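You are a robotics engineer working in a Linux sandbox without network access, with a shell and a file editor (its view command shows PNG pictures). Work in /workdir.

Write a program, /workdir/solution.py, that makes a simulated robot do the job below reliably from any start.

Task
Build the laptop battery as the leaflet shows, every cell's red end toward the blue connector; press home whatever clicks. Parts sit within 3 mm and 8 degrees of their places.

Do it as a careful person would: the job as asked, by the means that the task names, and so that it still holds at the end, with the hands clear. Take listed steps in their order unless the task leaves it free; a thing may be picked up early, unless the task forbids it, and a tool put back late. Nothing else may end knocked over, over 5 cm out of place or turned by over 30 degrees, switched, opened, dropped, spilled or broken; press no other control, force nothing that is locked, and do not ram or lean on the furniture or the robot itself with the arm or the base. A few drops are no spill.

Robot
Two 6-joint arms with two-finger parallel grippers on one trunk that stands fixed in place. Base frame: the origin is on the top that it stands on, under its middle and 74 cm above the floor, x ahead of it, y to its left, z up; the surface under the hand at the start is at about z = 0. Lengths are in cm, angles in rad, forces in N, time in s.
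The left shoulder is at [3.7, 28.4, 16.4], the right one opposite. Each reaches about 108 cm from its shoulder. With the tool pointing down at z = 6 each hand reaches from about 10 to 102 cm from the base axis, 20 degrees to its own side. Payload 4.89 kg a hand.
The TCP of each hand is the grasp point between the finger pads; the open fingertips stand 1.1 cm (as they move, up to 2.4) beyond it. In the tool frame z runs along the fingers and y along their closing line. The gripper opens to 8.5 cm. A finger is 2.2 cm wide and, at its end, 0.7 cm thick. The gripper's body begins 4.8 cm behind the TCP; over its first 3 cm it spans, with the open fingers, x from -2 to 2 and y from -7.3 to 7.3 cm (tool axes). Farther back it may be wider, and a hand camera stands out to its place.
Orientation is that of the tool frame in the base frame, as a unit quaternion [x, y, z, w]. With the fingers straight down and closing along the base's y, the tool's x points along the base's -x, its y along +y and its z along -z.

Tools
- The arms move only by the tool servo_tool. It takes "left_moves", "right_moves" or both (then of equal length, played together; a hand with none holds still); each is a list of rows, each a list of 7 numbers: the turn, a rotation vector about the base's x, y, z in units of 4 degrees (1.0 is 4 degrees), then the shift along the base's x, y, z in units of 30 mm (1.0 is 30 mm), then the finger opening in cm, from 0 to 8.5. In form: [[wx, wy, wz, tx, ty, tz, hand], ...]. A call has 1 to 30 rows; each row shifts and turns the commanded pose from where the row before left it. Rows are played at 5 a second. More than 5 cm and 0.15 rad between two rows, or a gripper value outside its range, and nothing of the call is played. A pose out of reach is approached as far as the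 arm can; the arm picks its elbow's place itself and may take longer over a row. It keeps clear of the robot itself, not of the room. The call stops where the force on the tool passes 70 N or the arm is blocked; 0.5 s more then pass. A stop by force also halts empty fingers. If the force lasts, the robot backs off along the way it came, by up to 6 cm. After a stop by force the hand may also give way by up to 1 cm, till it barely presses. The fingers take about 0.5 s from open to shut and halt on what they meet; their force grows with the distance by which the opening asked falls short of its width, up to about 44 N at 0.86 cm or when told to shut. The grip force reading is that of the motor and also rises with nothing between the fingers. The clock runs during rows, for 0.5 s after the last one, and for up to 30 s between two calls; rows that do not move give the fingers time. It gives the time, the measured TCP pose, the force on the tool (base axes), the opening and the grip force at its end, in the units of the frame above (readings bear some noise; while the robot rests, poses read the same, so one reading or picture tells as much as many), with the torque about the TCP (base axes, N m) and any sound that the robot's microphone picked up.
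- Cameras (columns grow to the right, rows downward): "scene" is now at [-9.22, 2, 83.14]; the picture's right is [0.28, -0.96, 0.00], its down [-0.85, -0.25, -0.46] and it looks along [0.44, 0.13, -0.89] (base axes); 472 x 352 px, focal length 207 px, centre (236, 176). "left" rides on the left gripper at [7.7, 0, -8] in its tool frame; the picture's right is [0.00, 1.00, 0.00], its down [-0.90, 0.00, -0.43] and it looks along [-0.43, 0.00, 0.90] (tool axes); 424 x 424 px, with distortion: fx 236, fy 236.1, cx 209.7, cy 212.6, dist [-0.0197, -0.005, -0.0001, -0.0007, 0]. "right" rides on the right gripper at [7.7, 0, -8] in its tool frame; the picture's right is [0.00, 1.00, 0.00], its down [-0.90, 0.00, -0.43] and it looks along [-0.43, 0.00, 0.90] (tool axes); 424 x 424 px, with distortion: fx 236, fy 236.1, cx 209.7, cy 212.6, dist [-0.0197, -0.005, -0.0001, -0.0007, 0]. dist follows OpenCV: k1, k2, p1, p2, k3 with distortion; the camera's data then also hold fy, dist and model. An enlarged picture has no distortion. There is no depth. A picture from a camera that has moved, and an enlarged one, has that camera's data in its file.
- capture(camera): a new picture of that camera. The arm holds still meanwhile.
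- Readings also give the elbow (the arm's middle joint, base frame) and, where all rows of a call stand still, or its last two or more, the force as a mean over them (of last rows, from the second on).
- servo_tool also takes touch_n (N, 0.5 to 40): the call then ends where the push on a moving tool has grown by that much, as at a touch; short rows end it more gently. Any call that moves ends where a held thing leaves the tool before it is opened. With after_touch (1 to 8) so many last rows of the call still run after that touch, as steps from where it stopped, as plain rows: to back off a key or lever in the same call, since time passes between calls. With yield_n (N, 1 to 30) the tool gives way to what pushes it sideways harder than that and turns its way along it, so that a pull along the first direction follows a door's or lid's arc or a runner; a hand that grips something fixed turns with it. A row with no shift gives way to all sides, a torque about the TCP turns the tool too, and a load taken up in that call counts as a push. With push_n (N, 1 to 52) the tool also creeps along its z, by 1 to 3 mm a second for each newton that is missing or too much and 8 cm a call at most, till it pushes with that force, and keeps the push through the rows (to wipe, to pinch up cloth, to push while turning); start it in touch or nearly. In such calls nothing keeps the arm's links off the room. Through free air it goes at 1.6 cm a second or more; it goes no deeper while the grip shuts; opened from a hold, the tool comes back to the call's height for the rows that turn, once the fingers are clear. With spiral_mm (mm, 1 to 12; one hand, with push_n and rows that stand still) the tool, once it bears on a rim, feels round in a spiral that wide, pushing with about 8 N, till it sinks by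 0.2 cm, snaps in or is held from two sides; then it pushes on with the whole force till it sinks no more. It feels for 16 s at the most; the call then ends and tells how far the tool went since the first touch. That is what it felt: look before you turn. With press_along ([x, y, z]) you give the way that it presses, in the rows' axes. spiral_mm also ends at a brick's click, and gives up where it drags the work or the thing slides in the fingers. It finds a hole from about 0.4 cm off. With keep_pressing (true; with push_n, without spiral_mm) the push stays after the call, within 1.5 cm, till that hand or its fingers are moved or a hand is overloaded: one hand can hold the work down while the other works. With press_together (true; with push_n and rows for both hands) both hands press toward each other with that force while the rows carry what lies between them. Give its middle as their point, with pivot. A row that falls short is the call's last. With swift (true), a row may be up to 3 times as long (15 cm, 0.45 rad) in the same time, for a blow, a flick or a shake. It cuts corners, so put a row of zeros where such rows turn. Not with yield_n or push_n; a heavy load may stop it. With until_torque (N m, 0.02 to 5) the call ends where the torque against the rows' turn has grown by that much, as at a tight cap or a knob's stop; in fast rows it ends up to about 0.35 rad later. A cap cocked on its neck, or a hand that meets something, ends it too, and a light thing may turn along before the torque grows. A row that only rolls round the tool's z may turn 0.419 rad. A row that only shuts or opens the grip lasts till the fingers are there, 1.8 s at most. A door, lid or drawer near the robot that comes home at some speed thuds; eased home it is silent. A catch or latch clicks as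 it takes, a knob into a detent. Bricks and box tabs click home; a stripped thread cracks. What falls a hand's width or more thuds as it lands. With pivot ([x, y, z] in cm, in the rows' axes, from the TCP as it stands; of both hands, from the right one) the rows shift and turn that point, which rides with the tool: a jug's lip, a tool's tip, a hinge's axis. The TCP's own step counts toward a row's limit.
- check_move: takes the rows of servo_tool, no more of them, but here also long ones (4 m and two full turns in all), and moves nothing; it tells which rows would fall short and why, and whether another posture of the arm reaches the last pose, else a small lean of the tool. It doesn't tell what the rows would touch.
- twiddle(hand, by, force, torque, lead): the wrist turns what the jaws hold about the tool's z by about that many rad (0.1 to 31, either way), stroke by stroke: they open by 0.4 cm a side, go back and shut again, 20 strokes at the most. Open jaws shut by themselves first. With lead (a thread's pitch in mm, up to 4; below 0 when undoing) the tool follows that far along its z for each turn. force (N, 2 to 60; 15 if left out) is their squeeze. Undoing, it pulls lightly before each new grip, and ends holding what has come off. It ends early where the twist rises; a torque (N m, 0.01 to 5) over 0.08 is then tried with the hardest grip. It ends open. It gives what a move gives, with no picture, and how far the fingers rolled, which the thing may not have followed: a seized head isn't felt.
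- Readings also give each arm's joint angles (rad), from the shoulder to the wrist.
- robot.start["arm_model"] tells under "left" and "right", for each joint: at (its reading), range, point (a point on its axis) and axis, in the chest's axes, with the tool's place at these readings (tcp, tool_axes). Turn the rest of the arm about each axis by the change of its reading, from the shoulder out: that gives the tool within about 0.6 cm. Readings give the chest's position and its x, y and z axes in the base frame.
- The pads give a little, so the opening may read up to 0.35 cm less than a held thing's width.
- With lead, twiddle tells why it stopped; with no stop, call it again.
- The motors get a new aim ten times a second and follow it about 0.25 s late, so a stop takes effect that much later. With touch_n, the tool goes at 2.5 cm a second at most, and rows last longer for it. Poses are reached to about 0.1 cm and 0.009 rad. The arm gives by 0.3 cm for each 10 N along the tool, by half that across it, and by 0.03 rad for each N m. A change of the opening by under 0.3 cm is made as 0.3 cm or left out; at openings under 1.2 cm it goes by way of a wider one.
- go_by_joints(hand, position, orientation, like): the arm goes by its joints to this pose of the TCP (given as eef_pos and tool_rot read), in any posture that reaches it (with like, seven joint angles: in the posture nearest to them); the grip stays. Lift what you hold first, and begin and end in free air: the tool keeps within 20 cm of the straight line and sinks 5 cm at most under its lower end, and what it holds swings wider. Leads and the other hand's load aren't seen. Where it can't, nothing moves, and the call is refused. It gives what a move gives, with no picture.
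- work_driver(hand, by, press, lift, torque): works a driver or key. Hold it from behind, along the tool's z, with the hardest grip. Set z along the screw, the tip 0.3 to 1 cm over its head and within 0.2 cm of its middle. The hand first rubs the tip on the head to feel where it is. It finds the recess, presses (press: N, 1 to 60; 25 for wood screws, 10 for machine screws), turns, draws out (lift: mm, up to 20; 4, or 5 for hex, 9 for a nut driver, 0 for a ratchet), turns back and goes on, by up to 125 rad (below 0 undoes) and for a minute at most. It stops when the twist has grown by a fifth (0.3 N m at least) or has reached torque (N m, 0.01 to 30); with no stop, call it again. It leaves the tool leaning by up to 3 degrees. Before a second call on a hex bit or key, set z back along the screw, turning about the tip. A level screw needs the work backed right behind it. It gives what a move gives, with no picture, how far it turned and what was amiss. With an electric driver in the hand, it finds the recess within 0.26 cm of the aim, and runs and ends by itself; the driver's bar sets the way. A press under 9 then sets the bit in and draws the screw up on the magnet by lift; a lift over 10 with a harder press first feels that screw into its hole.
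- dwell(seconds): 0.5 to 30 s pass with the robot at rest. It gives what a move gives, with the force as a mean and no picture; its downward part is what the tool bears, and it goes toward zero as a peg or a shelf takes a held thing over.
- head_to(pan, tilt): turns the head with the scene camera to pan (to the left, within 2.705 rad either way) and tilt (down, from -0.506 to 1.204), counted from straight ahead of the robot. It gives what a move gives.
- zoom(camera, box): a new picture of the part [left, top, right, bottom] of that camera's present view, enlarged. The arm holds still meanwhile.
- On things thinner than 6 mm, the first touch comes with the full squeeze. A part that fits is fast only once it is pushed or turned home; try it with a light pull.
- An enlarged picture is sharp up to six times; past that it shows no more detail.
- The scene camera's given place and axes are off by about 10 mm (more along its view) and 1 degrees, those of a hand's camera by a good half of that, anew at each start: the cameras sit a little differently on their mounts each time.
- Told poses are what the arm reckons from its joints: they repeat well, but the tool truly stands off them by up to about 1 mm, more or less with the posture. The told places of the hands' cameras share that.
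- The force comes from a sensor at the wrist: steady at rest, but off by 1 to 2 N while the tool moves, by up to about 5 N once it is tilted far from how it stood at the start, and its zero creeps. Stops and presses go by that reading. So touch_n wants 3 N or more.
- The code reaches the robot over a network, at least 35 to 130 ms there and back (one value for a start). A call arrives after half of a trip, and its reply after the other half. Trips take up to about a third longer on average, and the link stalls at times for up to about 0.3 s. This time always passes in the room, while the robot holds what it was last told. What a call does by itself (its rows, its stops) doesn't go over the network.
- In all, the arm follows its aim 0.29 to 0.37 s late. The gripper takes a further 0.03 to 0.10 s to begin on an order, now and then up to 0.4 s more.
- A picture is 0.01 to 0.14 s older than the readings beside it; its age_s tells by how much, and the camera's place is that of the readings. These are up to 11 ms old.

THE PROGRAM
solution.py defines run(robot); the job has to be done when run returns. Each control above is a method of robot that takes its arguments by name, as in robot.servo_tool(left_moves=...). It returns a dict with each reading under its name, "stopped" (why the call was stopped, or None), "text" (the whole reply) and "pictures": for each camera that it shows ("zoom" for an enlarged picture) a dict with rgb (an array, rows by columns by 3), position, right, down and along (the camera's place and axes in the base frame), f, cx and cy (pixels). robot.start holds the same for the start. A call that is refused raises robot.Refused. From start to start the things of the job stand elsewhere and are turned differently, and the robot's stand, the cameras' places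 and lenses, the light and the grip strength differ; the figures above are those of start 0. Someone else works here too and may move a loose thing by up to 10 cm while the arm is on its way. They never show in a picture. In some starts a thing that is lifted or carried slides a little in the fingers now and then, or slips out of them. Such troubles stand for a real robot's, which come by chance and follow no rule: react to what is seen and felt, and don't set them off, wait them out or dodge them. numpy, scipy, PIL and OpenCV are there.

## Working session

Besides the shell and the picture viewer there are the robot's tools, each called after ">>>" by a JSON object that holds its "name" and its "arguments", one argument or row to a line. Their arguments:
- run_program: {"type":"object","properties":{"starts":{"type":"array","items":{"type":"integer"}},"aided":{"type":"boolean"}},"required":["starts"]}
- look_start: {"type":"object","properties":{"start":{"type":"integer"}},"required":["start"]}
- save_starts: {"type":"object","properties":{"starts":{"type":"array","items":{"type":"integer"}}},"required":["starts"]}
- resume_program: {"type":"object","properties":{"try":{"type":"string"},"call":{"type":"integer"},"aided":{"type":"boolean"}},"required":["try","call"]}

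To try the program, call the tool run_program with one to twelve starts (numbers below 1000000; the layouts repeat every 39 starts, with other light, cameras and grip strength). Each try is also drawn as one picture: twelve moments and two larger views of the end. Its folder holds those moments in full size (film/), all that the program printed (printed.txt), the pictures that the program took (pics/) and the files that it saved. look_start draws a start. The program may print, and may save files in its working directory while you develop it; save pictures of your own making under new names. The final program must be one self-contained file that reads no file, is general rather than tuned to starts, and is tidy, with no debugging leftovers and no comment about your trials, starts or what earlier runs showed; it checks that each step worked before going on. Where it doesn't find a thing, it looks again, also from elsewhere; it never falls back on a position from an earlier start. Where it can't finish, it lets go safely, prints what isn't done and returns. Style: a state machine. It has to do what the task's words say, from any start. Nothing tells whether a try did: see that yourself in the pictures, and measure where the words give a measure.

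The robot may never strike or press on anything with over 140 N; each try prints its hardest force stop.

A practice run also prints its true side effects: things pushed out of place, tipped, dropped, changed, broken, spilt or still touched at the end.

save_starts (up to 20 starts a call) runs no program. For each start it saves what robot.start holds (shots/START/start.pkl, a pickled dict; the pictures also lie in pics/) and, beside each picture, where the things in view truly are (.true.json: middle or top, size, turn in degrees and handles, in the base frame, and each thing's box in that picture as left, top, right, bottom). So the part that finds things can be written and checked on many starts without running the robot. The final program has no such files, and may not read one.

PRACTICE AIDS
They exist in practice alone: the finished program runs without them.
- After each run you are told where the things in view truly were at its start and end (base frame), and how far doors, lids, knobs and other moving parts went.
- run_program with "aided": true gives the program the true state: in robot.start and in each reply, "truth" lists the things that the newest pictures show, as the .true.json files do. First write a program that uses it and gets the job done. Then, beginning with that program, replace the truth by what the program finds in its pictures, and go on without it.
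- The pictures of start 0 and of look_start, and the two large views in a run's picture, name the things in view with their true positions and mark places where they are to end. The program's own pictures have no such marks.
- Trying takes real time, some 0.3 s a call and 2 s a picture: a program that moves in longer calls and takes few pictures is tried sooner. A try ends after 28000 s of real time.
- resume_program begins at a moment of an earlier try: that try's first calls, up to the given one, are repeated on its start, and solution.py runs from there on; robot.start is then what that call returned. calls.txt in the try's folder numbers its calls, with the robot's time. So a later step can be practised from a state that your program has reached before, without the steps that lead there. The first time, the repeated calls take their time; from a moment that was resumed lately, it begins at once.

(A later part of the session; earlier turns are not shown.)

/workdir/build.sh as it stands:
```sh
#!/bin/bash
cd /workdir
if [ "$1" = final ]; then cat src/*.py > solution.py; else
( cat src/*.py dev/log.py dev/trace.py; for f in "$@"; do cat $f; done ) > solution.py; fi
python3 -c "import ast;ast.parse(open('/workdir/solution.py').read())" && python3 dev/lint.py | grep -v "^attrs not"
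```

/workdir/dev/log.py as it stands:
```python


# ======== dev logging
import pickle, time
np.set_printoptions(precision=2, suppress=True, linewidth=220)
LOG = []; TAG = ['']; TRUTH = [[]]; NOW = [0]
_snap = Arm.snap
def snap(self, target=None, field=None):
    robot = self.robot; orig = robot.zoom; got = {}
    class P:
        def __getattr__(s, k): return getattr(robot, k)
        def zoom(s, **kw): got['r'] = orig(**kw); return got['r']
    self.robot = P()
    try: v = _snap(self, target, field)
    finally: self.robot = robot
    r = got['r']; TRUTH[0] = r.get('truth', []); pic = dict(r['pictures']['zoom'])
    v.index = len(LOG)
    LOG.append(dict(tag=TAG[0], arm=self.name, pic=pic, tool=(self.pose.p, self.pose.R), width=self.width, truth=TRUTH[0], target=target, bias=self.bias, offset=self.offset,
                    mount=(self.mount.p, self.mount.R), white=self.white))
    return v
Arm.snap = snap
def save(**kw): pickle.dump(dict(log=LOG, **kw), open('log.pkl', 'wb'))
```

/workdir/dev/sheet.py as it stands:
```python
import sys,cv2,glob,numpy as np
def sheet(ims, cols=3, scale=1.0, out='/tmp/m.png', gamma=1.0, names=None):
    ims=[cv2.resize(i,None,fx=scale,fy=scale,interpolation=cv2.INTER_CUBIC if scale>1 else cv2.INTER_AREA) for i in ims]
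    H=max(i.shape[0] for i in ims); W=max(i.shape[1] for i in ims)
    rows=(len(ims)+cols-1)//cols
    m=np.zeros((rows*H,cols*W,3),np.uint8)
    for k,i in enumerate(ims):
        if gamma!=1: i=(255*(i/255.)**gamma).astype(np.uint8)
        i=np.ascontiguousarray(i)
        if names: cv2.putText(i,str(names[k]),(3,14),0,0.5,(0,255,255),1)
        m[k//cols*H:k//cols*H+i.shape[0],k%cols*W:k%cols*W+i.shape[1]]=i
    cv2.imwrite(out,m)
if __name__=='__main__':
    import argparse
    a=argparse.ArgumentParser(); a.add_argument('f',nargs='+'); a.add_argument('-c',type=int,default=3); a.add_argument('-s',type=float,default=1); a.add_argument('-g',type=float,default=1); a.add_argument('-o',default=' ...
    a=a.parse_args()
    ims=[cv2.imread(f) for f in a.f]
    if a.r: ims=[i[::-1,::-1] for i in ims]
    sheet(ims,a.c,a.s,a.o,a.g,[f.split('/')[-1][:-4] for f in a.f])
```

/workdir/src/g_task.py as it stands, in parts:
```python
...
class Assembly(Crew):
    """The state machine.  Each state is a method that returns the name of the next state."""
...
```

```bash
cd /workdir && cat src/c_vision.py src/d_shell.py
```

```text
# ---------------------------------------------------------------- pictures

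HUES = {"red": (3, 20, 0.40), "green": (140, 42, 0.27), "gold": (43, 13, 0.48), "blue": (218, 20, 0.42),
        "orange": (24, 9, 0.60)}


def ramp(values, middle, width):
    return np.clip((values - middle) / width + 0.5, 0, 1)


class View:
    """One picture with its camera."""

    def __init__(self, picture, arm):
        self.arm = arm
        self.told = Pose(picture["position"] + arm.offset, np.column_stack([picture[k] for k in ("right", "down", "along")]))
        self.f, self.centre = picture["f"], vec(picture["cx"], picture["cy"])
        rgb = cv2.GaussianBlur(picture["rgb"].astype(np.float32) / 255, (0, 0), 0.7)
        if arm.white is None:
            arm.white = self.colour_cast(rgb)
        self.rgb = rgb / arm.white
        self.grey = self.rgb.mean(axis=2)
        self.hue, self.saturation, self.value = cv2.split(cv2.cvtColor(self.rgb, cv2.COLOR_RGB2HSV))
        self.maps, self.blind = {}, np.zeros(self.grey.shape, np.float32)
        self.hide(hand_solids(arm.pose, arm.width)[:FINGER_BOXES], 0.04)

    @staticmethod
    def colour_cast(rgb):
        """The colour of the pale things that fill most of a wide view."""
        pixels = rgb.reshape(-1, 3)
        top = pixels.max(axis=1)
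        pale = pixels[(top > np.median(top) * 0.7) & (top < 0.98) & (pixels.min(axis=1) > 0.68 * top)]
        cast = np.mean(pale / pale.mean(axis=1, keepdims=True), axis=0) if len(pale) else np.ones(3)
        return cast.astype(np.float32)

    @property
    def camera(self):
        return self.told @ self.arm.mount

    def project(self, points):
        q = self.camera.local(points)
        return self.centre + self.f * q[..., :2] / np.maximum(q[..., 2:], 0.1)

    def scale(self, point):
        """Pixels to the cm at a point."""
        return self.f / max(self.camera.local(point)[2], 0.1)

    def rays(self, pixels):
        q = (np.asarray(pixels, float) - self.centre) / self.f
        return np.concatenate([q, np.ones_like(q[..., :1])], axis=-1) @ self.camera.R.T

    def at_height(self, pixels, z):
        rays, origin = self.rays(pixels), self.camera.p
        return origin + rays * ((z - origin[2]) / np.minimum(rays[..., 2:], -0.05))

    def inside(self, pixels, margin=0):
        return np.all((pixels >= margin) & (pixels <= np.array(self.grey.shape[::-1]) - 1 - margin), axis=-1)

    def sample(self, image, pixels):
        return map_coordinates(image, [pixels[..., 1], pixels[..., 0]], order=1, mode="nearest")

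    def tint(self, name):
        """How much each pixel has the named colour or shade."""
        if name not in self.maps:
            self.maps[name] = self.make_tint(name).astype(np.float32)
        return self.maps[name]

    def make_tint(self, name):
        if name == "cell":
            return np.minimum(1, cv2.morphologyEx(self.tint("green") + self.tint("red"), cv2.MORPH_CLOSE, np.ones((5, 5))))
        if name == "circuit":
            hue = cv2.cvtColor(cv2.GaussianBlur(self.rgb, (0, 0), 1.2), cv2.COLOR_RGB2HSV)[..., 0]
            return self.tint("green") * (1 - 0.7 * ramp(hue, 153, 14))
        if name == "bright":
            return np.log(np.maximum(self.rgb.min(axis=2), 0.03)) * 2.2
        if name == "dark":
            return -np.minimum(self.value / np.percentile(self.value, 85), 1) * 1.8
        if name == "pale":
            shrink = 2 / self.scale(self.at_height(vec(212, 212), 1))
            small = cv2.resize(np.clip(self.grey * 200, 1, 255).astype(np.uint8), None, None, shrink, shrink, cv2.INTER_AREA)
            return self.grey * 200 / cv2.resize(cv2.medianBlur(small, 15), self.grey.shape[::-1]) * (self.saturation < 0.25)
        hue, spread, least = HUES[name]
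        return ramp(spread - np.abs(wrap(self.hue - hue)), 0, 8) * ramp(self.saturation, least, 0.2) * ramp(self.value, 0.1, 0.08)

    def mask(self, tint, level, operation=cv2.MORPH_OPEN, pixels=3):
        return cv2.morphologyEx((self.tint(tint) > level).astype(np.uint8), operation, np.ones((pixels, pixels))) > 0

    def hide(self, solids, margin):
        """Marks the pixels that the solids cover as telling nothing of what is behind them."""
        for solid in solids:
            points = solid.corners(margin)
            if self.camera.local(points)[:, 2].min() > 0.5:
                cv2.fillConvexPoly(self.blind, cv2.convexHull(self.project(points).round().astype(np.int32)), 1)

    def blobs(self, mask, z):
        """The patches of a mask as (middle, area, outline), laid on the level z."""
        count, labels, stats, middles = cv2.connectedComponentsWithStats((mask & (self.blind < 0.5)).astype(np.uint8))
        found = []
        for index in range(1, count):
            if stats[index, cv2.CC_STAT_AREA] >= 4:
                middle, across, down = self.at_height(middles[index] + [[0, 0], [1, 0], [0, 1]], z)
                area = stats[index, cv2.CC_STAT_AREA] * np.linalg.norm(np.cross(across - middle, down - middle))
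                hull = cv2.convexHull(np.argwhere(labels == index)[:, ::-1].astype(np.int32))[:, 0]
                found.append((middle, area, self.at_height(hull, z)))
        return found

    def edges(self, points, pose, tint, sign, reach):
        """Spots on the outline of a convex body, their outward normals, and where the picture has its edge."""
        pixels = self.project(pose(points))
        order = ConvexHull(pixels, qhull_options="QJ").vertices
        nexts = np.roll(order, -1)
        sides = pixels[nexts] - pixels[order]
        lengths = np.maximum(np.linalg.norm(sides, axis=1), 1e-9)
        counts = np.round(lengths / max(5, lengths.sum() / 110)).astype(int)
        counts = np.maximum(counts, (5 if len(order) <= 6 else 1) * (lengths > 2))
        index = np.repeat(np.arange(len(order)), counts)
        share = np.concatenate([np.linspace(0, 1, n + 2)[1:-1] for n in counts])[:, None]
        spots = points[order[index]] * (1 - share) + points[nexts[index]] * share
        normals = sides[index][:, ::-1] * (1, -1) / lengths[index][:, None]
        pixels = self.project(pose(spots))
        shown = self.inside(pixels, 4) & (self.sample(self.blind, pixels) < 0.5)
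        spots, normals, pixels = spots[shown], normals[shown], pixels[shown]
        if not len(spots):
            return spots, normals, pixels, np.zeros(0, bool)
        span = max(2.0, reach * self.scale(pose.p))
        band = int(np.clip(span / 2, 4, 8))
        offsets = np.arange(-int(2 * span) - band, int(2 * span) + band + 1) / 2
        sums = np.cumsum(self.sample(self.tint(tint), pixels[:, None] + offsets[:, None] * normals[:, None]), axis=1)
        steps = (2 * sums[:, band:-band] - sums[:, :-2 * band] - sums[:, 2 * band:]) / band
        steps = sign * steps if sign else np.abs(steps)
        offsets = offsets[band:-band] + 0.25
        best = np.argmax(steps * (1 - 0.35 * (offsets / span) ** 2), axis=1)
        peak = steps[np.arange(len(best)), best]
        near = np.abs(offsets - offsets[best][:, None]) <= band / 2
        weights = np.maximum(steps - 0.6 * peak[:, None], 0) * near + 1e-9 * near
        shift = (weights * offsets).sum(axis=1) / weights.sum(axis=1)
        return spots, normals, pixels + shift[:, None] * normals, peak > 0.25


LEVEL = vec(0.5, 0.5, 0.02, 0.1, 0.1, 10)


def fit(kind, start, views, spread, frame=np.eye(3), reach=0.5):
    """Moves a model till its outline lies on the edges in the views; gives the pose and the share of the outline found.

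    spread tells how far the pose may be from start: in cm along, and in degrees about, the axes of frame.
    """
    spread = np.concatenate([spread[:3], np.radians(spread[3:])])
    delta, support = np.zeros(6), 0.0

    def moved(d):
        return Pose(start.p + frame @ d[:3], Rotation.from_rotvec(frame @ d[3:]).as_matrix() @ start.R)

    for span in (reach, reach, reach / 2, max(reach / 4, 0.08), 0.07):
        pose = moved(delta)
        matches = [(view, *view.edges(points, pose, tint, sign, span))
                   for view in views for points, tint, sign in kind.outlines(view, pose)]
        matches = [m for m in matches if len(m[1])]
        if not matches:
            return start, 0.0
        found = np.concatenate([m[4] for m in matches])
        grain = np.concatenate([np.full(len(m[1]), np.hypot(0.012, 0.5 / m[0].scale(pose.p))) for m in matches])

        def misses(d):
            at = moved(d)
            return np.concatenate([((view.project(at(spots)) - edge) * normals).sum(axis=1) / view.scale(pose.p)
                                   for view, spots, normals, edge, _ in matches])

        for _ in range(4):
            miss = misses(delta)
            slopes = np.column_stack([(misses(delta + 1e-4 * e) - miss) / 1e-4 for e in np.eye(6)])
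            weight = found / (1 + (miss / np.maximum(span / 3, grain)) ** 2) / (8 * grain ** 2)
            normal = slopes.T @ (slopes * weight[:, None]) + np.diag(spread ** -2.0)
            delta = delta - np.linalg.solve(normal, slopes.T @ (weight * miss) + delta / spread ** 2)
        support = np.sum(found * np.exp(-(misses(delta) / (0.03 + 2 * grain)) ** 2)) / max(len(found), 12)
    return moved(delta), support


def outline_merit(view, plane, outline):
    """How well a line of points in the x, y plane of a pose runs along edges in a view, give or take a little shift."""
    shifts = np.array(list(product(np.arange(-10, 11) * 0.015, repeat=2)))
    channels, total = cv2.split(np.log(view.rgb + 0.03)), 0
    for a, b in zip(outline, outline[1:]):
        spots = np.linspace(a, b, round(np.linalg.norm(b - a) / 0.02))[1:-1] + shifts[:, None]
        step = 0.025 * unit(vec(b[1] - a[1], a[0] - b[0]))
        inner, outer = (view.project(plane.p + (spots + side * step) @ plane.R[:, :2].T) for side in (1, -1))
        contrast = np.linalg.norm([view.sample(channel, inner) - view.sample(channel, outer) for channel in channels], axis=0)
        total = total + np.sqrt(contrast).sum(axis=1)
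    return total.max()


def triangulate(view_a, pixels_a, view_b, pixels_b):
    """Where the rays through matched pixels meet, and by how much they miss each other."""
    a, b = view_a.rays(pixels_a), view_b.rays(pixels_b)
    gap = view_b.camera.p - view_a.camera.p
    across = np.cross(a, b)
    square = (across ** 2).sum(axis=1)
    along = (np.cross(gap, b) * across).sum(axis=1) / square
    return view_a.camera.p + a * along[:, None], np.abs(across @ gap) / np.sqrt(square)


def rectangle(outline):
    """Middle, length, width and heading of the smallest rectangle round a level outline."""
    (x, y), (a, b), heading = cv2.minAreaRect(outline[:, :2].astype(np.float32))
    return vec(x, y, outline[0, 2]), max(a, b), min(a, b), heading if a >= b else heading + 90


# ---------------------------------------------------------------- the lower shell
# Its frame: the origin is under its middle, on the board; x runs toward the connector, y toward the
# protection board's channel, z up.

SHELL_SIZE = vec(24.18, 5.6, 1.0)
FLOOR = WALL = 0.2
MIDDLE_RIB = -0.25
ROWS = (0.85, -1.35)
SLOTS = (-11.175, -4.315, 2.545, 9.405)
BAYS = (-7.745, -0.885, 5.975)
PEGS = (-5.775, 1.085, 7.945)
CROSSES = np.array([(bay + 2.64, row, FLOOR) for bay in BAYS for row in ROWS])
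ROUND_ENDS = np.array([(end * u, row, 0.5) for end in (-1, 1) for u in (9.5, 10.5, 11.5, 13.3, 14.1, 15) for row in ROWS])
BOARD_SIZE, BOARD_MIDDLE = vec(68, 27, 1.0), vec(0, 0.5, -0.5)


def find_crosses(view, z, guess=None):
    """The shell's rough pose from the red plus signs on its floor and its dark ends, and the pixel of each whole sign."""
    marks = np.array([middle for middle, area, _ in view.blobs(view.tint("red") > 0.3, z) if 0.06 < area < 0.7])
    lightness = np.minimum(view.value / np.percentile(view.value, 85), 1) - 0.5
    best, spots, most = None, None, 3.5
    for a, b, cross in product(marks, marks, CROSSES[:4]):
        scale = np.linalg.norm(b - a) / (BAYS[1] - BAYS[0])
        if abs(scale - 1) > 0.2:
            continue
        rotation = turn(UP, bearing(b - a))
        pattern = a + scale * (CROSSES - cross) @ rotation.T
        pose = Pose(pattern.mean(axis=0) - rotation @ CROSSES.mean(axis=0), rotation)
        hits = np.sum(np.linalg.norm(pattern[:, None] - marks, axis=2).min(axis=1) < 0.4)
        ends = view.project(a + scale * (ROUND_ENDS - cross) @ rotation.T)
        beyond = np.sign(np.abs(ROUND_ENDS[:, 0]) - SHELL_SIZE[0] / 2)
        merit = hits + np.mean(view.sample(lightness, ends) * view.inside(ends) * beyond)
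        likely = hits > 4 if guess is None else pose.cm_from(guess) < 3.3 and pose.degrees_from(guess) < 15
        if likely and merit > most:
            best, spots, most = pose, pattern, merit
    if best is None:
        return None, {}
    redness = np.maximum(view.rgb[..., 0] - view.rgb[..., 1] - 0.04, 0)
    rows, columns = np.indices(redness.shape)
    found = {}
    for index, cross in enumerate(spots):
        mark = marks[np.argmin(np.linalg.norm(marks - cross, axis=1))]
        pixel, radius = view.project(mark), 0.6 * view.scale(mark)
        if np.linalg.norm(mark - cross) < 0.4 and view.inside(pixel, radius):
            weights = redness * (np.hypot(columns - pixel[0], rows - pixel[1]) < radius)
            weights = np.minimum(weights, 0.6 * weights.max())
            pixel = vec((weights * columns).sum(), (weights * rows).sum()) / weights.sum()
            arms = view.at_height(pixel, mark[2]) + 0.26 * np.array([best.R[:, 0], -best.R[:, 0], best.R[:, 1], -best.R[:, 1]])
            if view.sample(weights, view.project(arms)).min() > 0.6 * weights.max():
                found[index] = pixel
    return best, found


def solve_mount(arm, sightings, shell):
    """Finds how the camera really sits on the hand, and the shell's pose, from the crosses in several views."""
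    def unpack(q):
        return (Pose(q[:3], Rotation.from_rotvec(q[3:6]).as_matrix()),
                Pose(shell.p + q[6:9], turn(UP, q[9]) @ shell.R))

    def misses(q):
        arm.mount, pose = unpack(q)
        seen = [(view.project(pose(CROSSES[i])) - pixel) / view.scale(pose(CROSSES[i]))
                for view, crosses in sightings for i, pixel in crosses.items()]
        return np.concatenate([np.ravel(seen), 0.02 * q[:3], 1.2 * q[3:6]])

    result = least_squares(misses, np.zeros(10), loss="soft_l1", f_scale=0.03, x_scale="jac")
    error = np.sqrt(np.mean(misses(result.x)[:-6] ** 2))
    return unpack(result.x)[1], error


def find_board(views, board):
    """The job board's pose from the white brackets round the shell, in a view from above each end; None if they don't show."""
    shifts, middles = np.array([(u, v, 0) for u, v in product(np.arange(-25, 26) / 10, repeat=2)]), []
    for end, view in zip((-1, 1), sorted(views, key=lambda view: board.local(view.camera.p)[0])):
        contrasts = []
        for side, (tip, outward) in product((-1, 1), (((10.9, 3.35, 0.5), Y), ((12.65, 1.6, 0.5), X))):
            bar = np.linspace(tip, (12.65, 3.35, 0.5), 8)
            inner, outer = (view.project(board((bar + out * outward) * (end, side, 1) + shifts[:, None])) for out in (0, 0.45))
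            contrasts.append(np.mean(np.log((view.sample(view.grey, inner) + 0.02) / (view.sample(view.grey, outer) + 0.02)), axis=1))
        merits = np.min(contrasts, axis=0)
        if merits.max() < 0.12:
            return None
        middles.append(12 * end * X + shifts[merits > 0.85 * merits.max()].mean(axis=0))
    return board @ flat_pose(np.mean(middles, axis=0), bearing(middles[1] - middles[0]))


RIM_SHIFTS = np.arange(-70, 71) / 100


def rim_merits(view, shell, ends, outward):
    """How well a stretch of the shell's rim shows at each of RIM_SHIFTS along outward: as two steps up, and then no more."""
    margin = round(100 * WALL)
    across = np.arange(-70 - margin, 71 + margin) / 100
    pixels = view.project(shell(np.linspace(*ends, 40)[:, None] + across[:, None] * outward))
    shown = np.all(view.inside(pixels) & (view.sample(view.blind, pixels) < 0.5) | (np.abs(across) > 0.3), axis=1)
    if shown.sum() < 10:
        return np.zeros(len(RIM_SHIFTS))
    shades = np.log(view.sample(view.grey, pixels[shown]) + 0.02)
    steps = np.clip(gaussian_filter1d(np.median(shades, axis=0), 2, order=1) * 100, -4, 4)
    inner, outer, beyond = steps[:-2 * margin], steps[margin:-margin], steps[2 * margin:]
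    return np.maximum(0, np.sqrt(np.maximum(inner, 0) * np.maximum(outer, 0)) - np.abs(beyond))


def measure_shell(views, shell):
    """The shell's pose from its rim in a view from above each of its ends; None if too little of the rim shows."""
    length, width, top = SHELL_SIZE * (0.5, 0.5, 1)
    views = sorted(views, key=lambda view: shell.local(view.camera.p)[0])
    for _ in range(2):
        pairs = [[rim_merits(view, shell, [(end * length, v, top) for v in (-1, 1)], end * X) for end, view in zip((-1, 1), views)]]
        pairs += [[rim_merits(view, shell, [(end * u, side * width, top) for u in (6.5, 10)], side * Y) for side in (-1, 1)]
                  for end, view in zip((-1, 1), views)]
        merits = [gaussian_filter1d(low[::-1] + high, 3) * (1 - RIM_SHIFTS ** 2) for low, high in pairs]
        if min(merit.max() for merit in merits) < 0.3:
            return None
        along, left, right = (RIM_SHIFTS[np.argmax(merit)] for merit in merits)
        shell = shell @ flat_pose((along, (left + right) / 2, 0), np.degrees((right - left) / 16.5))
    return shell


LEAFLET_SIZE, LEAFLET_LEAN = vec(42, 31, 0.6), 60


def leaflet_pose(foot, yaw, lean=LEAFLET_LEAN):
    """The leaflet's frame: the origin in the middle of its lower edge, x along that edge, y up the sheet."""
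    return Pose(foot, turn(UP, yaw) @ turn(X, lean))


def find_leaflet(view_a, view_b, guess):
    """The leaflet's pose, from the print on it as seen from two places; None if too little of it shows."""
    per_cm = 6
    xs, ys = np.meshgrid(np.arange(-34, 34, 1 / per_cm), np.arange(-3, 30, 1 / per_cm))
    sheet = guess(np.dstack([xs, ys, 0 * xs]))
    images, usable = [], np.ones(xs.shape, bool)
    for view in (view_a, view_b):
        pixels = view.project(sheet)
        usable &= view.inside(pixels, 6) & (view.sample(cv2.dilate(view.blind, np.ones((15, 15))), pixels) < 0.5)
        grey = view.sample(view.grey, pixels)
        images.append(np.clip(128 + 200 * (grey / (cv2.GaussianBlur(grey, (0, 0), 12) + 0.02) - 1), 0, 255).astype(np.uint8))
    first = cv2.goodFeaturesToTrack(images[0], 500, 0.003, 3, mask=usable.astype(np.uint8))
    if first is None:
        return None
    second = cv2.calcOpticalFlowPyrLK(images[0], images[1], first, None, winSize=(15, 15), maxLevel=2)[0]
    pixels = [view.project(guess(np.column_stack([spots[:, 0] / per_cm + (-34, -3), np.zeros(len(spots))])))
              for view, spots in ((view_a, first), (view_b, second))]
    points, gaps = triangulate(view_a, pixels[0], view_b, pixels[1])
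    points = points[(gaps < 0.2) & (points[:, 2] > guess.p[2] + 1.5) & (np.abs(guess.local(points)[:, 2]) < 8)]
    if len(points) < 30:
        return None
    local = guess.local(points)
    terms = np.column_stack([np.ones(len(local)), local[:, 0], local[:, 1]])
    plane = vec(np.median(local[:, 2]), 0, 0)
    for softness in (1.0, 0.3, 0.1):
        plane = least_squares(lambda q: terms @ q - local[:, 2], plane, loss="cauchy", f_scale=softness).x
    on = points[np.abs(terms @ plane - local[:, 2]) < 0.3]
    if len(on) < 30:
        return None
    normal = guess.R @ unit(vec(-plane[1], -plane[2], 1))
    rotation = axes(np.cross(UP, normal), normal)
    middle = on.mean(axis=0)
    leaflet = Pose(middle + rotation[:, 1] * (guess.p[2] - middle[2]) / rotation[2, 1], rotation)
    xs, ys = np.meshgrid(np.arange(-32, 32, 0.2), np.arange(5, 7, 0.2))
    row = np.maximum(*(view.sample(view.grey, view.project(leaflet(np.dstack([xs, ys, 0 * xs])))) for view in (view_a, view_b)))
    drawn = np.mean(row < 0.7 * np.percentile(row, 80), axis=0)
    cover = [drawn[np.abs(xs[0] - x) < 19.8].sum() - drawn[np.abs(np.abs(xs[0] - x) - 21.3) < 1.5].sum() for x in xs[0]]
    return leaflet.shifted(rotation[:, 0] * xs[0][np.array(cover) > max(cover) - 0.5].mean())
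```

```bash
cd /workdir && ./build.sh final && wc -l solution.py && grep -n "truth\|open(\|pickle\|import " solution.py && rm -rf /tmp/src_v7 && cp -r src /tmp/src_v7 && md5sum solution.py && df -h /workdir | tail -1
```

```text
unused globals []
attrs never used []
lines 2479 longest 145
2479 solution.py
2:from functools import lru_cache
3:from itertools import chain, combinations, islice, product
5:import cv2
6:import numpy as np
7:from scipy.ndimage import gaussian_filter1d, map_coordinates
8:from scipy.optimize import least_squares
9:from scipy.spatial import ConvexHull
10:from scipy.spatial.transform import Rotation
7a56eb559d03fa0c98bcff74239dc505  solution.py
/dev/vda        252G   11G   71G  14% /
```

>>> {"name": "run_program", "arguments": {
  "starts": [20,21,22,23,24,25,26,27]
}}

```text
start 20: the program ran to its end; ended at 1236 s after 956 calls; force stops 0; side effects: none; picture: runs/031_start20/film.png
truly, at the start (base frame, cm): green battery cell middle [19.4, 29.3, 1.9], turned 169.0 degrees; green battery cell middle [17.2, -2.8, 1.9], turned -68.0 degrees; green battery cell middle [23.2, 36.6, 2.0], turned -119.0 degrees; green battery cell middle [40.0, 25.6, 1.9], turned -113.0 degrees; green battery cell middle [27.0, 20.2, 1.9], turned 177.0 degrees; green battery cell middle [33.6, 23.7, 1.9], turned -90.0 degrees; protection board middle [21.8, 5.5, 2.0], turned -90.0 degrees; connector block middle [36.5, -11.7, 1.6], turned 146.0 degrees; thermal fuse middle [42.6, -32.8, 0.4], turned -28.0 degrees; upper battery shell middle [39.5, 5.5, 1.8], turned -90.0 degrees; battery leaflet middle [56.8, 7.0, 13.3], turned -87.0 degrees; lower battery shell middle [29.8, 5.5, 2.2], turned -90.0 degrees; grey job board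 middle [30.3, 5.5, 1.0], turned -90.0 degrees
truly, at the end (base frame, cm): green battery cell middle [28.5, 13.4, 2.1], turned -90.0 degrees; connector block middle [30.5, -5.3, 2.5], turned -90.0 degrees; upper battery shell middle [29.9, 5.5, 2.8], turned -90.0 degrees
pick: the cell is caught
The connector is not where it was expected.
pick: the part slipped out of the fingers
The battery is built.

start 21: the program ran to its end; ended at 1419 s after 1135 calls; force stops 0; side effects: none; picture: runs/031_start21/film.png
truly, at the start (base frame, cm): green battery cell middle [16.1, -2.4, 1.7], turned 24.0 degrees; green battery cell middle [17.4, 25.2, 1.9], turned 138.0 degrees; green battery cell middle [28.2, 23.7, 1.9], turned -90.0 degrees; green battery cell middle [41.0, 35.2, 1.9], turned -42.0 degrees; green battery cell middle [33.6, 23.7, 1.9], turned -90.0 degrees; protection board middle [21.8, 5.5, 2.0], turned -90.0 degrees; cell clamp middle [31.5, -12.5, 2.0], turned -82.0 degrees; cell clamp middle [31.5, -17.7, 2.0], turned -100.0 degrees; cell clamp middle [31.5, -22.9, 2.0], turned -86.0 degrees; connector block middle [43.4, -10.1, 1.6], turned 20.0 degrees; thermal fuse middle [45.6, -15.8, 0.4], turned -9.0 degrees; upper battery shell middle [39.5, 5.5, 1.8], turned -90.0 degrees; battery leaflet middle [56.3, 5.5, 13.3], turned -90.0 degrees; orange cloth middle [28.8, -53.1, 1.7], its own corners [[26.4, -49.2, 0.1], [21.1, -56.9, 0.3], [31.8, -61.6, 0.1], [39.6, -44.0, 0.1]], 29% lying open; lower battery shell middle [29.8, 5.5, 2.2], turned -90.0 degrees; grey job board middle [30.3, 5.5, 1.0], turned -90.0 degrees
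truly, at the end (base frame, cm): green battery cell middle [28.5, 6.2, 2.1], turned -90.0 degrees; connector block middle [30.5, -5.5, 2.5], turned -90.0 degrees; upper battery shell middle [29.9, 5.4, 2.8], turned -90.0 degrees
pick: the part slipped out of the fingers
The cell clamp is not where it was expected.
The upper shell is not where it was expected.
insert: the part slipped out of the fingers
pick: the upper shell seems to have moved
The upper shell is not where it was expected.
The battery is built.

start 22: the program ran to its end; ended at 1548 s after 2252 calls; force stops 0; side effects: none; picture: runs/031_start22/film.png
truly, at the start (base frame, cm): green battery cell middle [31.8, 21.9, 1.9], turned 39.0 degrees; green battery cell middle [36.8, 35.4, 1.9], turned 140.0 degrees; green battery cell middle [40.5, 25.0, 1.9], turned -62.0 degrees; cell clamp middle [31.5, -12.5, 2.0], turned -82.0 degrees; cell clamp middle [31.5, -17.7, 2.0], turned -100.0 degrees; cell clamp middle [31.5, -22.9, 2.0], turned -86.0 degrees; connector block middle [33.1, -9.3, 1.6], turned 103.0 degrees; thermal fuse middle [50.4, -20.0, 0.4], turned -82.0 degrees; upper battery shell middle [39.5, 5.5, 1.8], turned -90.0 degrees; battery leaflet middle [56.0, 4.6, 13.3], turned -89.0 degrees; lower battery shell middle [29.8, 5.5, 2.2], turned -90.0 degrees; grey job board middle [30.3, 5.5, 1.0], turned -90.0 degrees; orange cloth middle [28.8, -53.1, 1.7], its own corners [[26.4, -49.2, 0.1], [21.1, -56.9, 0.3], [31.8, -61.6, 0.1], [39.6, -44.0, 0.1]], 29% lying open
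truly, at the end (base frame, cm): contact plate middle [29.6, 9.7, 2.1], turned -90.0 degrees; contact plate middle [29.7, 2.9, 2.1], turned -90.0 degrees; contact plate middle [29.7, -4.0, 2.1], turned -90.0 degrees; green battery cell middle [28.6, 6.3, 2.1], turned -90.0 degrees; green battery cell middle [8.9, -2.2, 0.9], turned -114.0 degrees; green battery cell middle [30.7, -0.5, 2.1], turned -90.0 degrees; green battery cell middle [30.8, 13.2, 2.1], turned -90.0 degrees; green battery cell middle [28.5, 13.2, 2.1], turned -90.0 degrees; green battery cell middle [30.7, 6.3, 2.1], turned -90.0 degrees; protection board middle [21.8, 5.5, 2.0], turned -90.0 degrees; cell clamp middle [31.5, -12.5, 2.0], turned -82.0 degrees; cell clamp middle [31.5, -17.7, 2.0], turned -100.0 degrees; cell clamp middle [31.5, -22.9, 2.0], turned -86.0 degrees; connector block middle [33.1, -9.3, 1.6], turned 6.0 degrees; thermal fuse middle [50.4, -20.0, 0.4], turned -82.0 degrees; upper battery shell middle [39.5, 5.5, 1.8], turned -90.0 degrees
The cell at (6.0, -1.4) cm from the shell's middle could not be put in.
Not done: cell at (6.0, -1.4) cm from the shell's middle; thermal fuse at (10.9, -1.6) cm from the shell's middle; connector at (10.9, 0.6) cm from the shell's middle; protection board at (-0.9, 2.4) cm from the shell's middle; cell clamp at (-5.8, -0.2) cm from the shell's middle; cell clamp at (1.1, -0.2) cm from the shell's middle; cell clamp at (7.9, -0.2) cm from the shell's middle; upper shell at (0.0, 0.0) cm from the shell's middle

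start 23: the program ran to its end; ended at 1178 s after 925 calls; force stops 0; side effects: none; picture: runs/031_start23/film.png
truly, at the start (base frame, cm): green battery cell middle [44.2, 36.2, 1.9], turned -109.0 degrees; green battery cell middle [26.8, 37.3, 2.1], turned -85.0 degrees; green battery cell middle [28.0, 28.8, 1.9], turned -33.0 degrees; green battery cell middle [44.2, 26.2, 1.9], turned -131.0 degrees; green battery cell middle [51.3, 34.8, 0.9], turned 93.0 degrees; green battery cell middle [38.6, 28.7, 1.9], turned -90.0 degrees; protection board middle [26.8, 10.5, 2.0], turned -90.0 degrees; cell clamp middle [36.5, -7.5, 2.0], turned -82.0 degrees; cell clamp middle [36.5, -12.7, 2.0], turned -100.0 degrees; cell clamp middle [36.5, -17.9, 2.0], turned -86.0 degrees; connector block middle [49.5, -10.6, 1.2], turned -3.0 degrees; thermal fuse middle [48.4, -21.6, 1.4], turned -20.0 degrees; upper battery shell middle [44.6, 8.9, 1.8], turned 79.0 degrees; battery leaflet middle [62.5, 11.7, 13.3], turned -89.0 degrees; lower battery shell middle [34.8, 10.5, 2.2], turned -90.0 degrees; grey job board middle [35.3, 10.5, 1.0], turned -90.0 degrees
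truly, at the end (base frame, cm): green battery cell middle [33.5, 18.4, 2.1], turned -90.0 degrees; green battery cell middle [35.8, 18.4, 2.1], turned -90.0 degrees; green battery cell middle [33.6, 4.7, 2.1], turned -90.0 degrees; green battery cell middle [35.7, 11.5, 2.1], turned -90.0 degrees; connector block middle [35.5, -0.2, 2.5], turned -90.0 degrees; upper battery shell middle [34.9, 10.6, 2.8], turned -90.0 degrees
The protection board is not where it was expected.
The battery is built.

start 24: the program ran to its end; ended at 1161 s after 926 calls; force stops 0; side effects: none; picture: runs/031_start24/film.png
truly, at the start (base frame, cm): green battery cell middle [42.3, 20.4, 1.9], turned 11.0 degrees; thermal fuse middle [57.4, -28.1, 0.4], turned 78.0 degrees; upper battery shell middle [44.5, 5.5, 1.8], turned -90.0 degrees; battery leaflet middle [61.4, -2.2, 13.3], turned -87.0 degrees; orange cloth middle [33.8, -53.1, 1.7], its own corners [[31.4, -49.2, 0.1], [26.1, -56.9, 0.3], [36.8, -61.6, 0.1], [44.6, -44.0, 0.1]], 29% lying open
truly, at the end (base frame, cm): green battery cell middle [35.7, 6.5, 2.1], turned -90.0 degrees; connector block middle [35.5, -5.3, 2.5], turned 90.0 degrees; upper battery shell middle [34.9, 5.6, 2.8], turned -90.0 degrees
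The battery is built.

start 25: the program ran to its end; ended at 1294 s after 985 calls; force stops 0; side effects: none; picture: runs/031_start25/film.png
truly, at the start (base frame, cm): green battery cell middle [38.7, 44.0, 1.9], turned 88.0 degrees; green battery cell middle [33.2, 28.7, 1.9], turned -90.0 degrees; green battery cell middle [43.6, 38.5, 1.9], turned 111.0 degrees; green battery cell middle [44.5, 27.2, 1.9], turned -68.0 degrees; cell clamp middle [36.5, -7.5, 2.0], turned -82.0 degrees; cell clamp middle [36.5, -12.7, 2.0], turned -100.0 degrees; cell clamp middle [36.5, -17.9, 2.0], turned -86.0 degrees; connector block middle [40.4, -4.0, 1.6], turned 47.0 degrees; thermal fuse middle [42.6, -31.4, 0.4], turned -30.0 degrees; upper battery shell middle [44.5, 10.5, 1.8], turned -90.0 degrees; battery leaflet middle [62.7, 11.2, 13.3], turned -90.0 degrees; lower battery shell middle [34.8, 10.5, 2.2], turned -90.0 degrees; grey job board middle [35.3, 10.5, 1.0], turned -90.0 degrees
truly, at the end (base frame, cm): green battery cell middle [33.5, 11.5, 2.1], turned -91.0 degrees; green battery cell middle [35.7, 18.3, 2.1], turned -90.0 degrees; green battery cell middle [35.7, 4.5, 2.1], turned -90.0 degrees; green battery cell middle [35.7, 11.4, 2.1], turned -90.0 degrees; connector block middle [35.5, -0.3, 2.5], turned 90.0 degrees; upper battery shell middle [34.9, 10.6, 2.8], turned -90.0 degrees
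pick: the cell seems to have moved
The cell is not where it was expected.
The battery is built.

start 26: the program ran to its end; ended at 1242 s after 865 calls; force stops 0; side effects: none; picture: runs/031_start26/film.png
truly, at the start (base frame, cm): green battery cell middle [53.1, 36.6, 0.9], turned 115.0 degrees; green battery cell middle [34.4, 27.3, 2.1], turned -97.0 degrees; connector block middle [41.7, -11.6, 1.6], turned 112.0 degrees; thermal fuse middle [40.2, -23.8, 1.4], turned -74.0 degrees; upper battery shell middle [39.5, 5.5, 1.8], turned -90.0 degrees; battery leaflet middle [56.5, 3.5, 13.3], turned -87.0 degrees; lower battery shell middle [29.8, 5.5, 2.2], turned -90.0 degrees; grey job board middle [30.3, 5.5, 1.0], turned -90.0 degrees
truly, at the end (base frame, cm): contact plate middle [29.6, 9.7, 2.1], turned -90.0 degrees; contact plate middle [29.6, 2.9, 2.1], turned -90.0 degrees; contact plate middle [29.6, -4.0, 2.1], turned -90.0 degrees; green battery cell middle [28.5, 6.4, 2.1], turned -90.0 degrees; green battery cell middle [30.7, 6.3, 2.1], turned -90.0 degrees; green battery cell middle [28.6, 13.2, 2.1], turned -90.0 degrees; green battery cell middle [30.8, 13.2, 2.1], turned -90.0 degrees; green battery cell middle [53.0, 36.2, 0.9], turned 111.0 degrees; green battery cell middle [30.6, -0.5, 2.1], turned -90.0 degrees; protection board middle [21.8, 5.5, 2.0], turned -90.0 degrees; cell clamp middle [31.5, -12.5, 2.0], turned -82.0 degrees; cell clamp middle [31.5, -17.7, 2.0], turned -100.0 degrees; cell clamp middle [31.5, -22.9, 2.0], turned -86.0 degrees; connector block middle [41.7, -11.6, 1.6], turned 2.0 degrees; thermal fuse middle [40.2, -23.8, 1.4], turned -74.0 degrees; upper battery shell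 middle [39.5, 5.5, 1.8], turned -90.0 degrees
set_aside: no room to put the cell aside
set_aside: no room to put the cell aside
set_aside: no room to put the cell aside
set_aside: no room to put the cell aside
set_aside: no room to put the cell aside
set_aside: no room to put the cell aside
set_aside: no room to put the cell aside
set_aside: no room to put the cell aside
set_aside: no room to put the cell aside
set_aside: no room to put the cell aside
set_aside: no room to put the cell aside
set_aside: no room to put the cell aside
set_aside: no room to put the cell aside
set_aside: no room to put the cell aside
The cell at (6.0, -1.4) cm from the shell's middle could not be put in.
Not done: cell at (6.0, -1.4) cm from the shell's middle; thermal fuse at (10.9, -1.6) cm from the shell's middle; connector at (10.9, 0.6) cm from the shell's middle; protection board at (-0.9, 2.4) cm from the shell's middle; cell clamp at (-5.8, -0.2) cm from the shell's middle; cell clamp at (1.1, -0.2) cm from the shell's middle; cell clamp at (7.9, -0.2) cm from the shell's middle; upper shell at (0.0, 0.0) cm from the shell's middle

start 27: the program ran to its end; ended at 1236 s after 1026 calls; force stops 0; side effects: none; picture: runs/031_start27/film.png
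truly, at the start (base frame, cm): green battery cell middle [37.9, 34.0, 1.9], turned -156.0 degrees; green battery cell middle [47.6, 28.6, 1.9], turned -127.0 degrees; connector block middle [47.2, -7.7, 1.6], turned -103.0 degrees; thermal fuse middle [56.0, -15.3, 0.4], turned 158.0 degrees; upper battery shell middle [44.5, 10.5, 1.8], turned -90.0 degrees; battery leaflet middle [62.1, 12.4, 13.3], turned -88.0 degrees; lower battery shell middle [34.8, 10.5, 2.2], turned -90.0 degrees; grey job board middle [35.3, 10.5, 1.0], turned -90.0 degrees
truly, at the end (base frame, cm): green battery cell middle [35.7, 4.7, 2.1], turned -90.0 degrees; green battery cell middle [35.7, 11.4, 2.1], turned -90.0 degrees; connector block middle [35.4, -0.3, 2.5], turned -90.0 degrees; upper battery shell middle [34.8, 10.6, 2.8], turned -90.0 degrees
set_aside: the part slipped out of the fingers
The cell is not where it was expected.
insert: the part slipped out of the fingers
insert: the part slipped out of the fingers
The battery is built.
```

View /workdir/runs/031_start22/film.png

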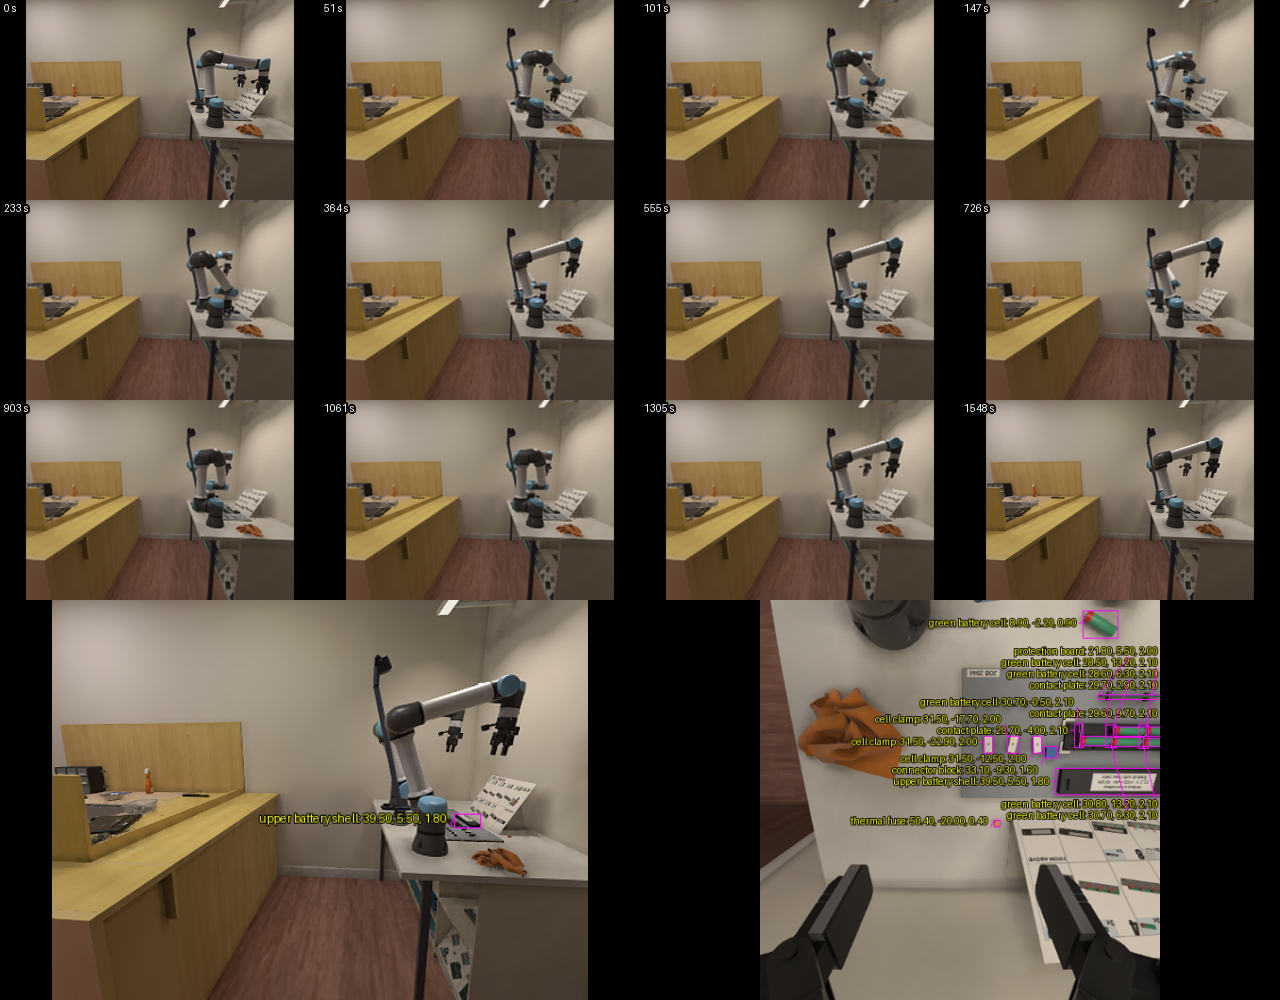

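View /workdir/runs/031_start26/film.png

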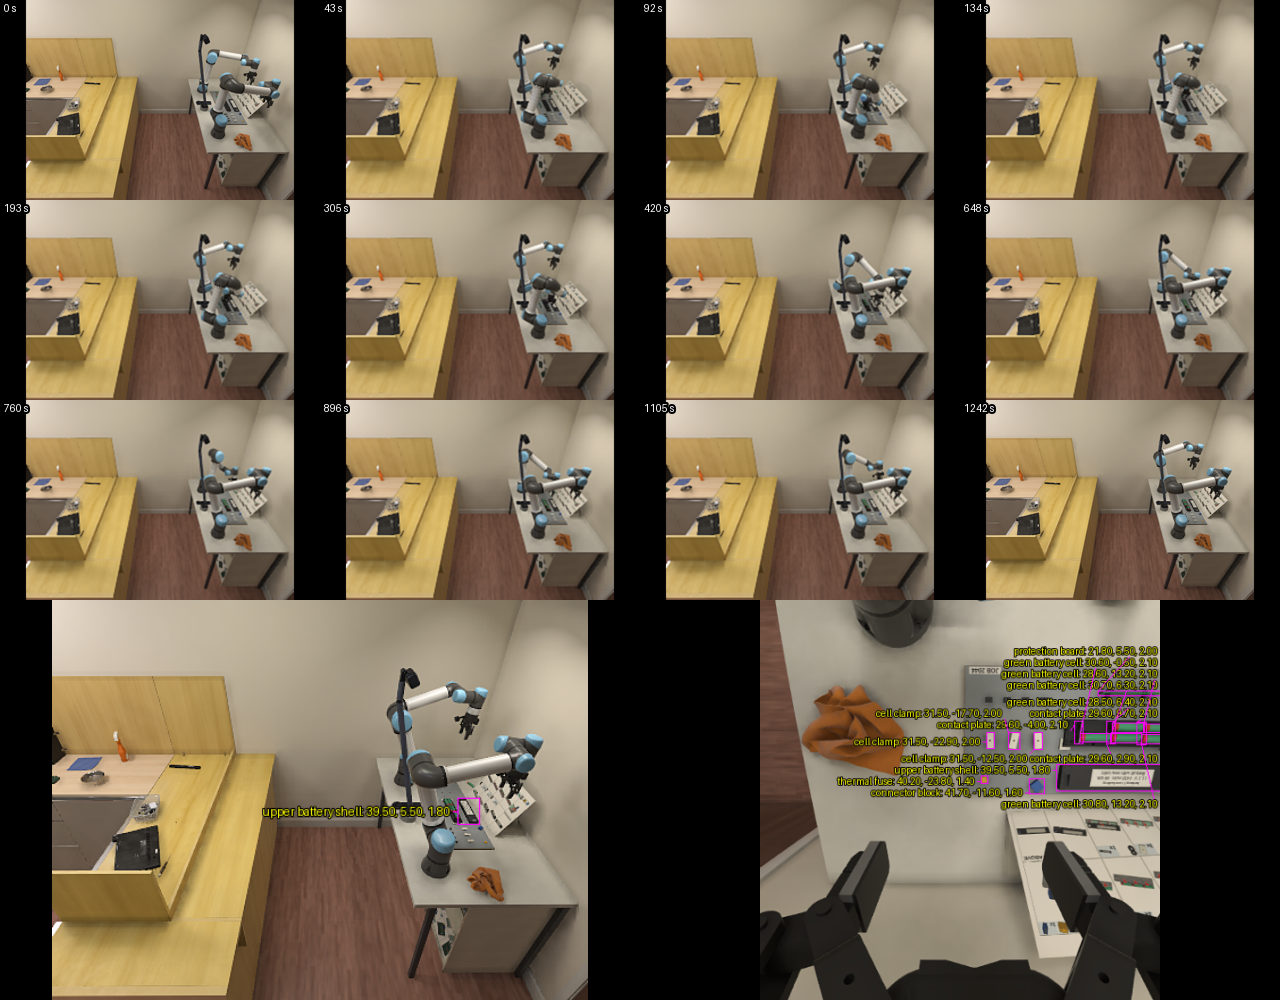

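```bash
cd /workdir && ls runs/031_start22 runs/031_start22/film; ls runs/031_start22/pics | wc -l; wc -l runs/031_start22/calls.txt; tail -30 runs/031_start22/calls.txt | cut -c1-200; cat dev/fake.py dev/off.py dev/x_goon.py
```

```text
runs/031_start22:
calls.txt
film
film.png
pics
printed.txt
solution.py

runs/031_start22/film:
00_0s.png
01_51s.png
02_101s.png
03_147s.png
04_233s.png
05_364s.png
06_555s.png
07_726s.png
08_903s.png
09_1061s.png
10_1305s.png
11_1548s.png
384
2252 runs/031_start22/calls.txt
2223 1535.1 s check_move
2224 1535.2 s check_move
2225 1535.4 s check_move
2226 1535.5 s check_move
2227 1535.7 s check_move
2228 1535.9 s check_move
2229 1536.1 s check_move
2230 1536.3 s check_move
2231 1536.4 s check_move
2232 1536.6 s check_move
2233 1536.8 s check_move
2234 1536.9 s check_move
2235 1537.1 s check_move
2236 1537.3 s check_move
2237 1537.5 s check_move
2238 1537.7 s check_move
2239 1537.9 s check_move
2240 1538.1 s check_move
2241 1538.3 s check_move
2242 1538.5 s check_move
2243 1538.8 s check_move
2244 1538.9 s check_move
2245 1539.2 s check_move
2246 1539.3 s check_move
2247 1539.6 s check_move
2248 1539.7 s check_move
2249 1540.0 s check_move
2250 1545.5 s servo_tool
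2251 1546.6 s servo_tool
2252 1547.7 s servo_tool
"""offline planning with a robot that reaches everything"""
exec(open('/workdir/dev/off.py').read())
import time
class FakeRobot:
    class Refused(Exception): pass
    start=pickle.load(open(sorted(glob.glob('/workdir/shots/*/start.pkl'))[0],'rb'))
    def check_move(s,**k): return {'text':'every row is in reach'}
def crew(shell,leaflet=None):
    a=Assembly(FakeRobot()); a.bench=Bench(flat_pose((*shell,1.0),-90))
    if leaflet: a.bench.leaflet=leaflet_pose(vec(leaflet[0],leaflet[1],0),leaflet[2]); a.bench.leaflet_width=43
    for arm in a.arms: arm.aim=arm.pose=a.post(arm,shell[1]); arm.station='post'
    return a
def plan(a,kind,pose,arm='right',index=None):
    a.arm=getattr(a,arm); a.part=Part(kind,pose); a.bench.parts=[p for p in a.bench.parts if p.kind is not kind]+[a.part]
    a.place=next(p for p in a.bench.places if p.kind is kind and not p.filled)
    t=time.time(); g=a.plan_grip(kind.grips(pose,a.place),a.part)
    return g,time.time()-t
def tell(g): return g and '%s cost %.1f w %.2f open %.2f bite %.2f z%s y%s'%(g.purpose,g.cost,g.width,g.opening,g.bite,g.tool.R[:,2],g.tool.R[:,1])
"""offline helpers: load logs as Views"""
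import sys,pickle,glob
sys.path.insert(0,'/workdir/dev')
from sheet import sheet
for f in sorted(glob.glob('/workdir/src/*.py')): exec(compile(open(f).read(),f,'exec'))
np.set_printoptions(precision=2,suppress=True,linewidth=220)
class FakeArm:
    def __init__(s,name): s.name=name; s.mount=Pose((0,0,0)); s.white=None; s.offset=np.zeros(3)
class Lazy:
    def __init__(s,D,arms): s.D,s.arms,s.c=D,arms,{}
    def __len__(s): return len(s.D['log'])
    def __getitem__(s,i):
        if isinstance(i,slice): return [s[j] for j in range(*i.indices(len(s)))]
        if i not in s.c:
            if len(s.c)>60: s.c.pop(next(iter(s.c)))
            l=s.D['log'][i]; a=s.arms[l['arm']]; a.pose=Pose(*l['tool']); a.width=l['width']; a.white=l['white']; a.offset=l.get('offset',np.zeros(3))
            v=View(l['pic'],a); v.tool=a.pose; v.tag=l['tag']; v.truth=l['truth']; v.target=l['target']; v.raw=l['pic']['rgb']; v.index=i; s.c[i]=v
        return s.c[i]
    def tagged(s,tag,arm=None): return [i for i,l in enumerate(s.D['log']) if l['tag']==tag and arm in(None,l['arm'])]
def load(run):
    D=pickle.load(open(f'/workdir/runs/{run}/log.pkl','rb')); arms={n:FakeArm(n) for n in('left','right')}
    for l in D['log']: arms[l['arm']].mount=Pose(*l['mount'])
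    return D,arms,Lazy(D,arms)
def draw(v,kind=None,pose=None,img=None,col=(0,255,255)):
    if img is None: img=np.ascontiguousarray(v.raw[:,:,::-1])
    if kind is not None:
        for pts,t,s in kind.outlines(v,pose):
            h=cv2.convexHull((v.project(pose(pts))*16).astype(np.int32)); cv2.polylines(img,[h],True,col,1,cv2.LINE_AA,4)
    return img
def show(ims,cols=4,scale=0.8,names=None,gamma=1): sheet([i[::-1,::-1] for i in ims],cols,scale,names=names,gamma=gamma)
# dev: skip a place that cannot be filled and go on
def after(asm,name,r):
    if r=='leave' and name in('choose','search') and asm.place is not None:
        print('SKIPPED',asm.place); asm.place.filled=True; asm.place.seat=asm.place.seat.raised(-30)
        asm.bench.parts=[p for p in asm.bench.parts if p.kind is not asm.place.kind or p.failures<2]
        return 'choose'
    return r
Assembly.TRIES=10
```

```bash
cd /workdir && cat > dev/x_short.py <<'E'
Assembly.TRIES=4
E
./build.sh dev/x_short.py
```

```text
unused globals []
attrs never used []
lines 2479 longest 145
```

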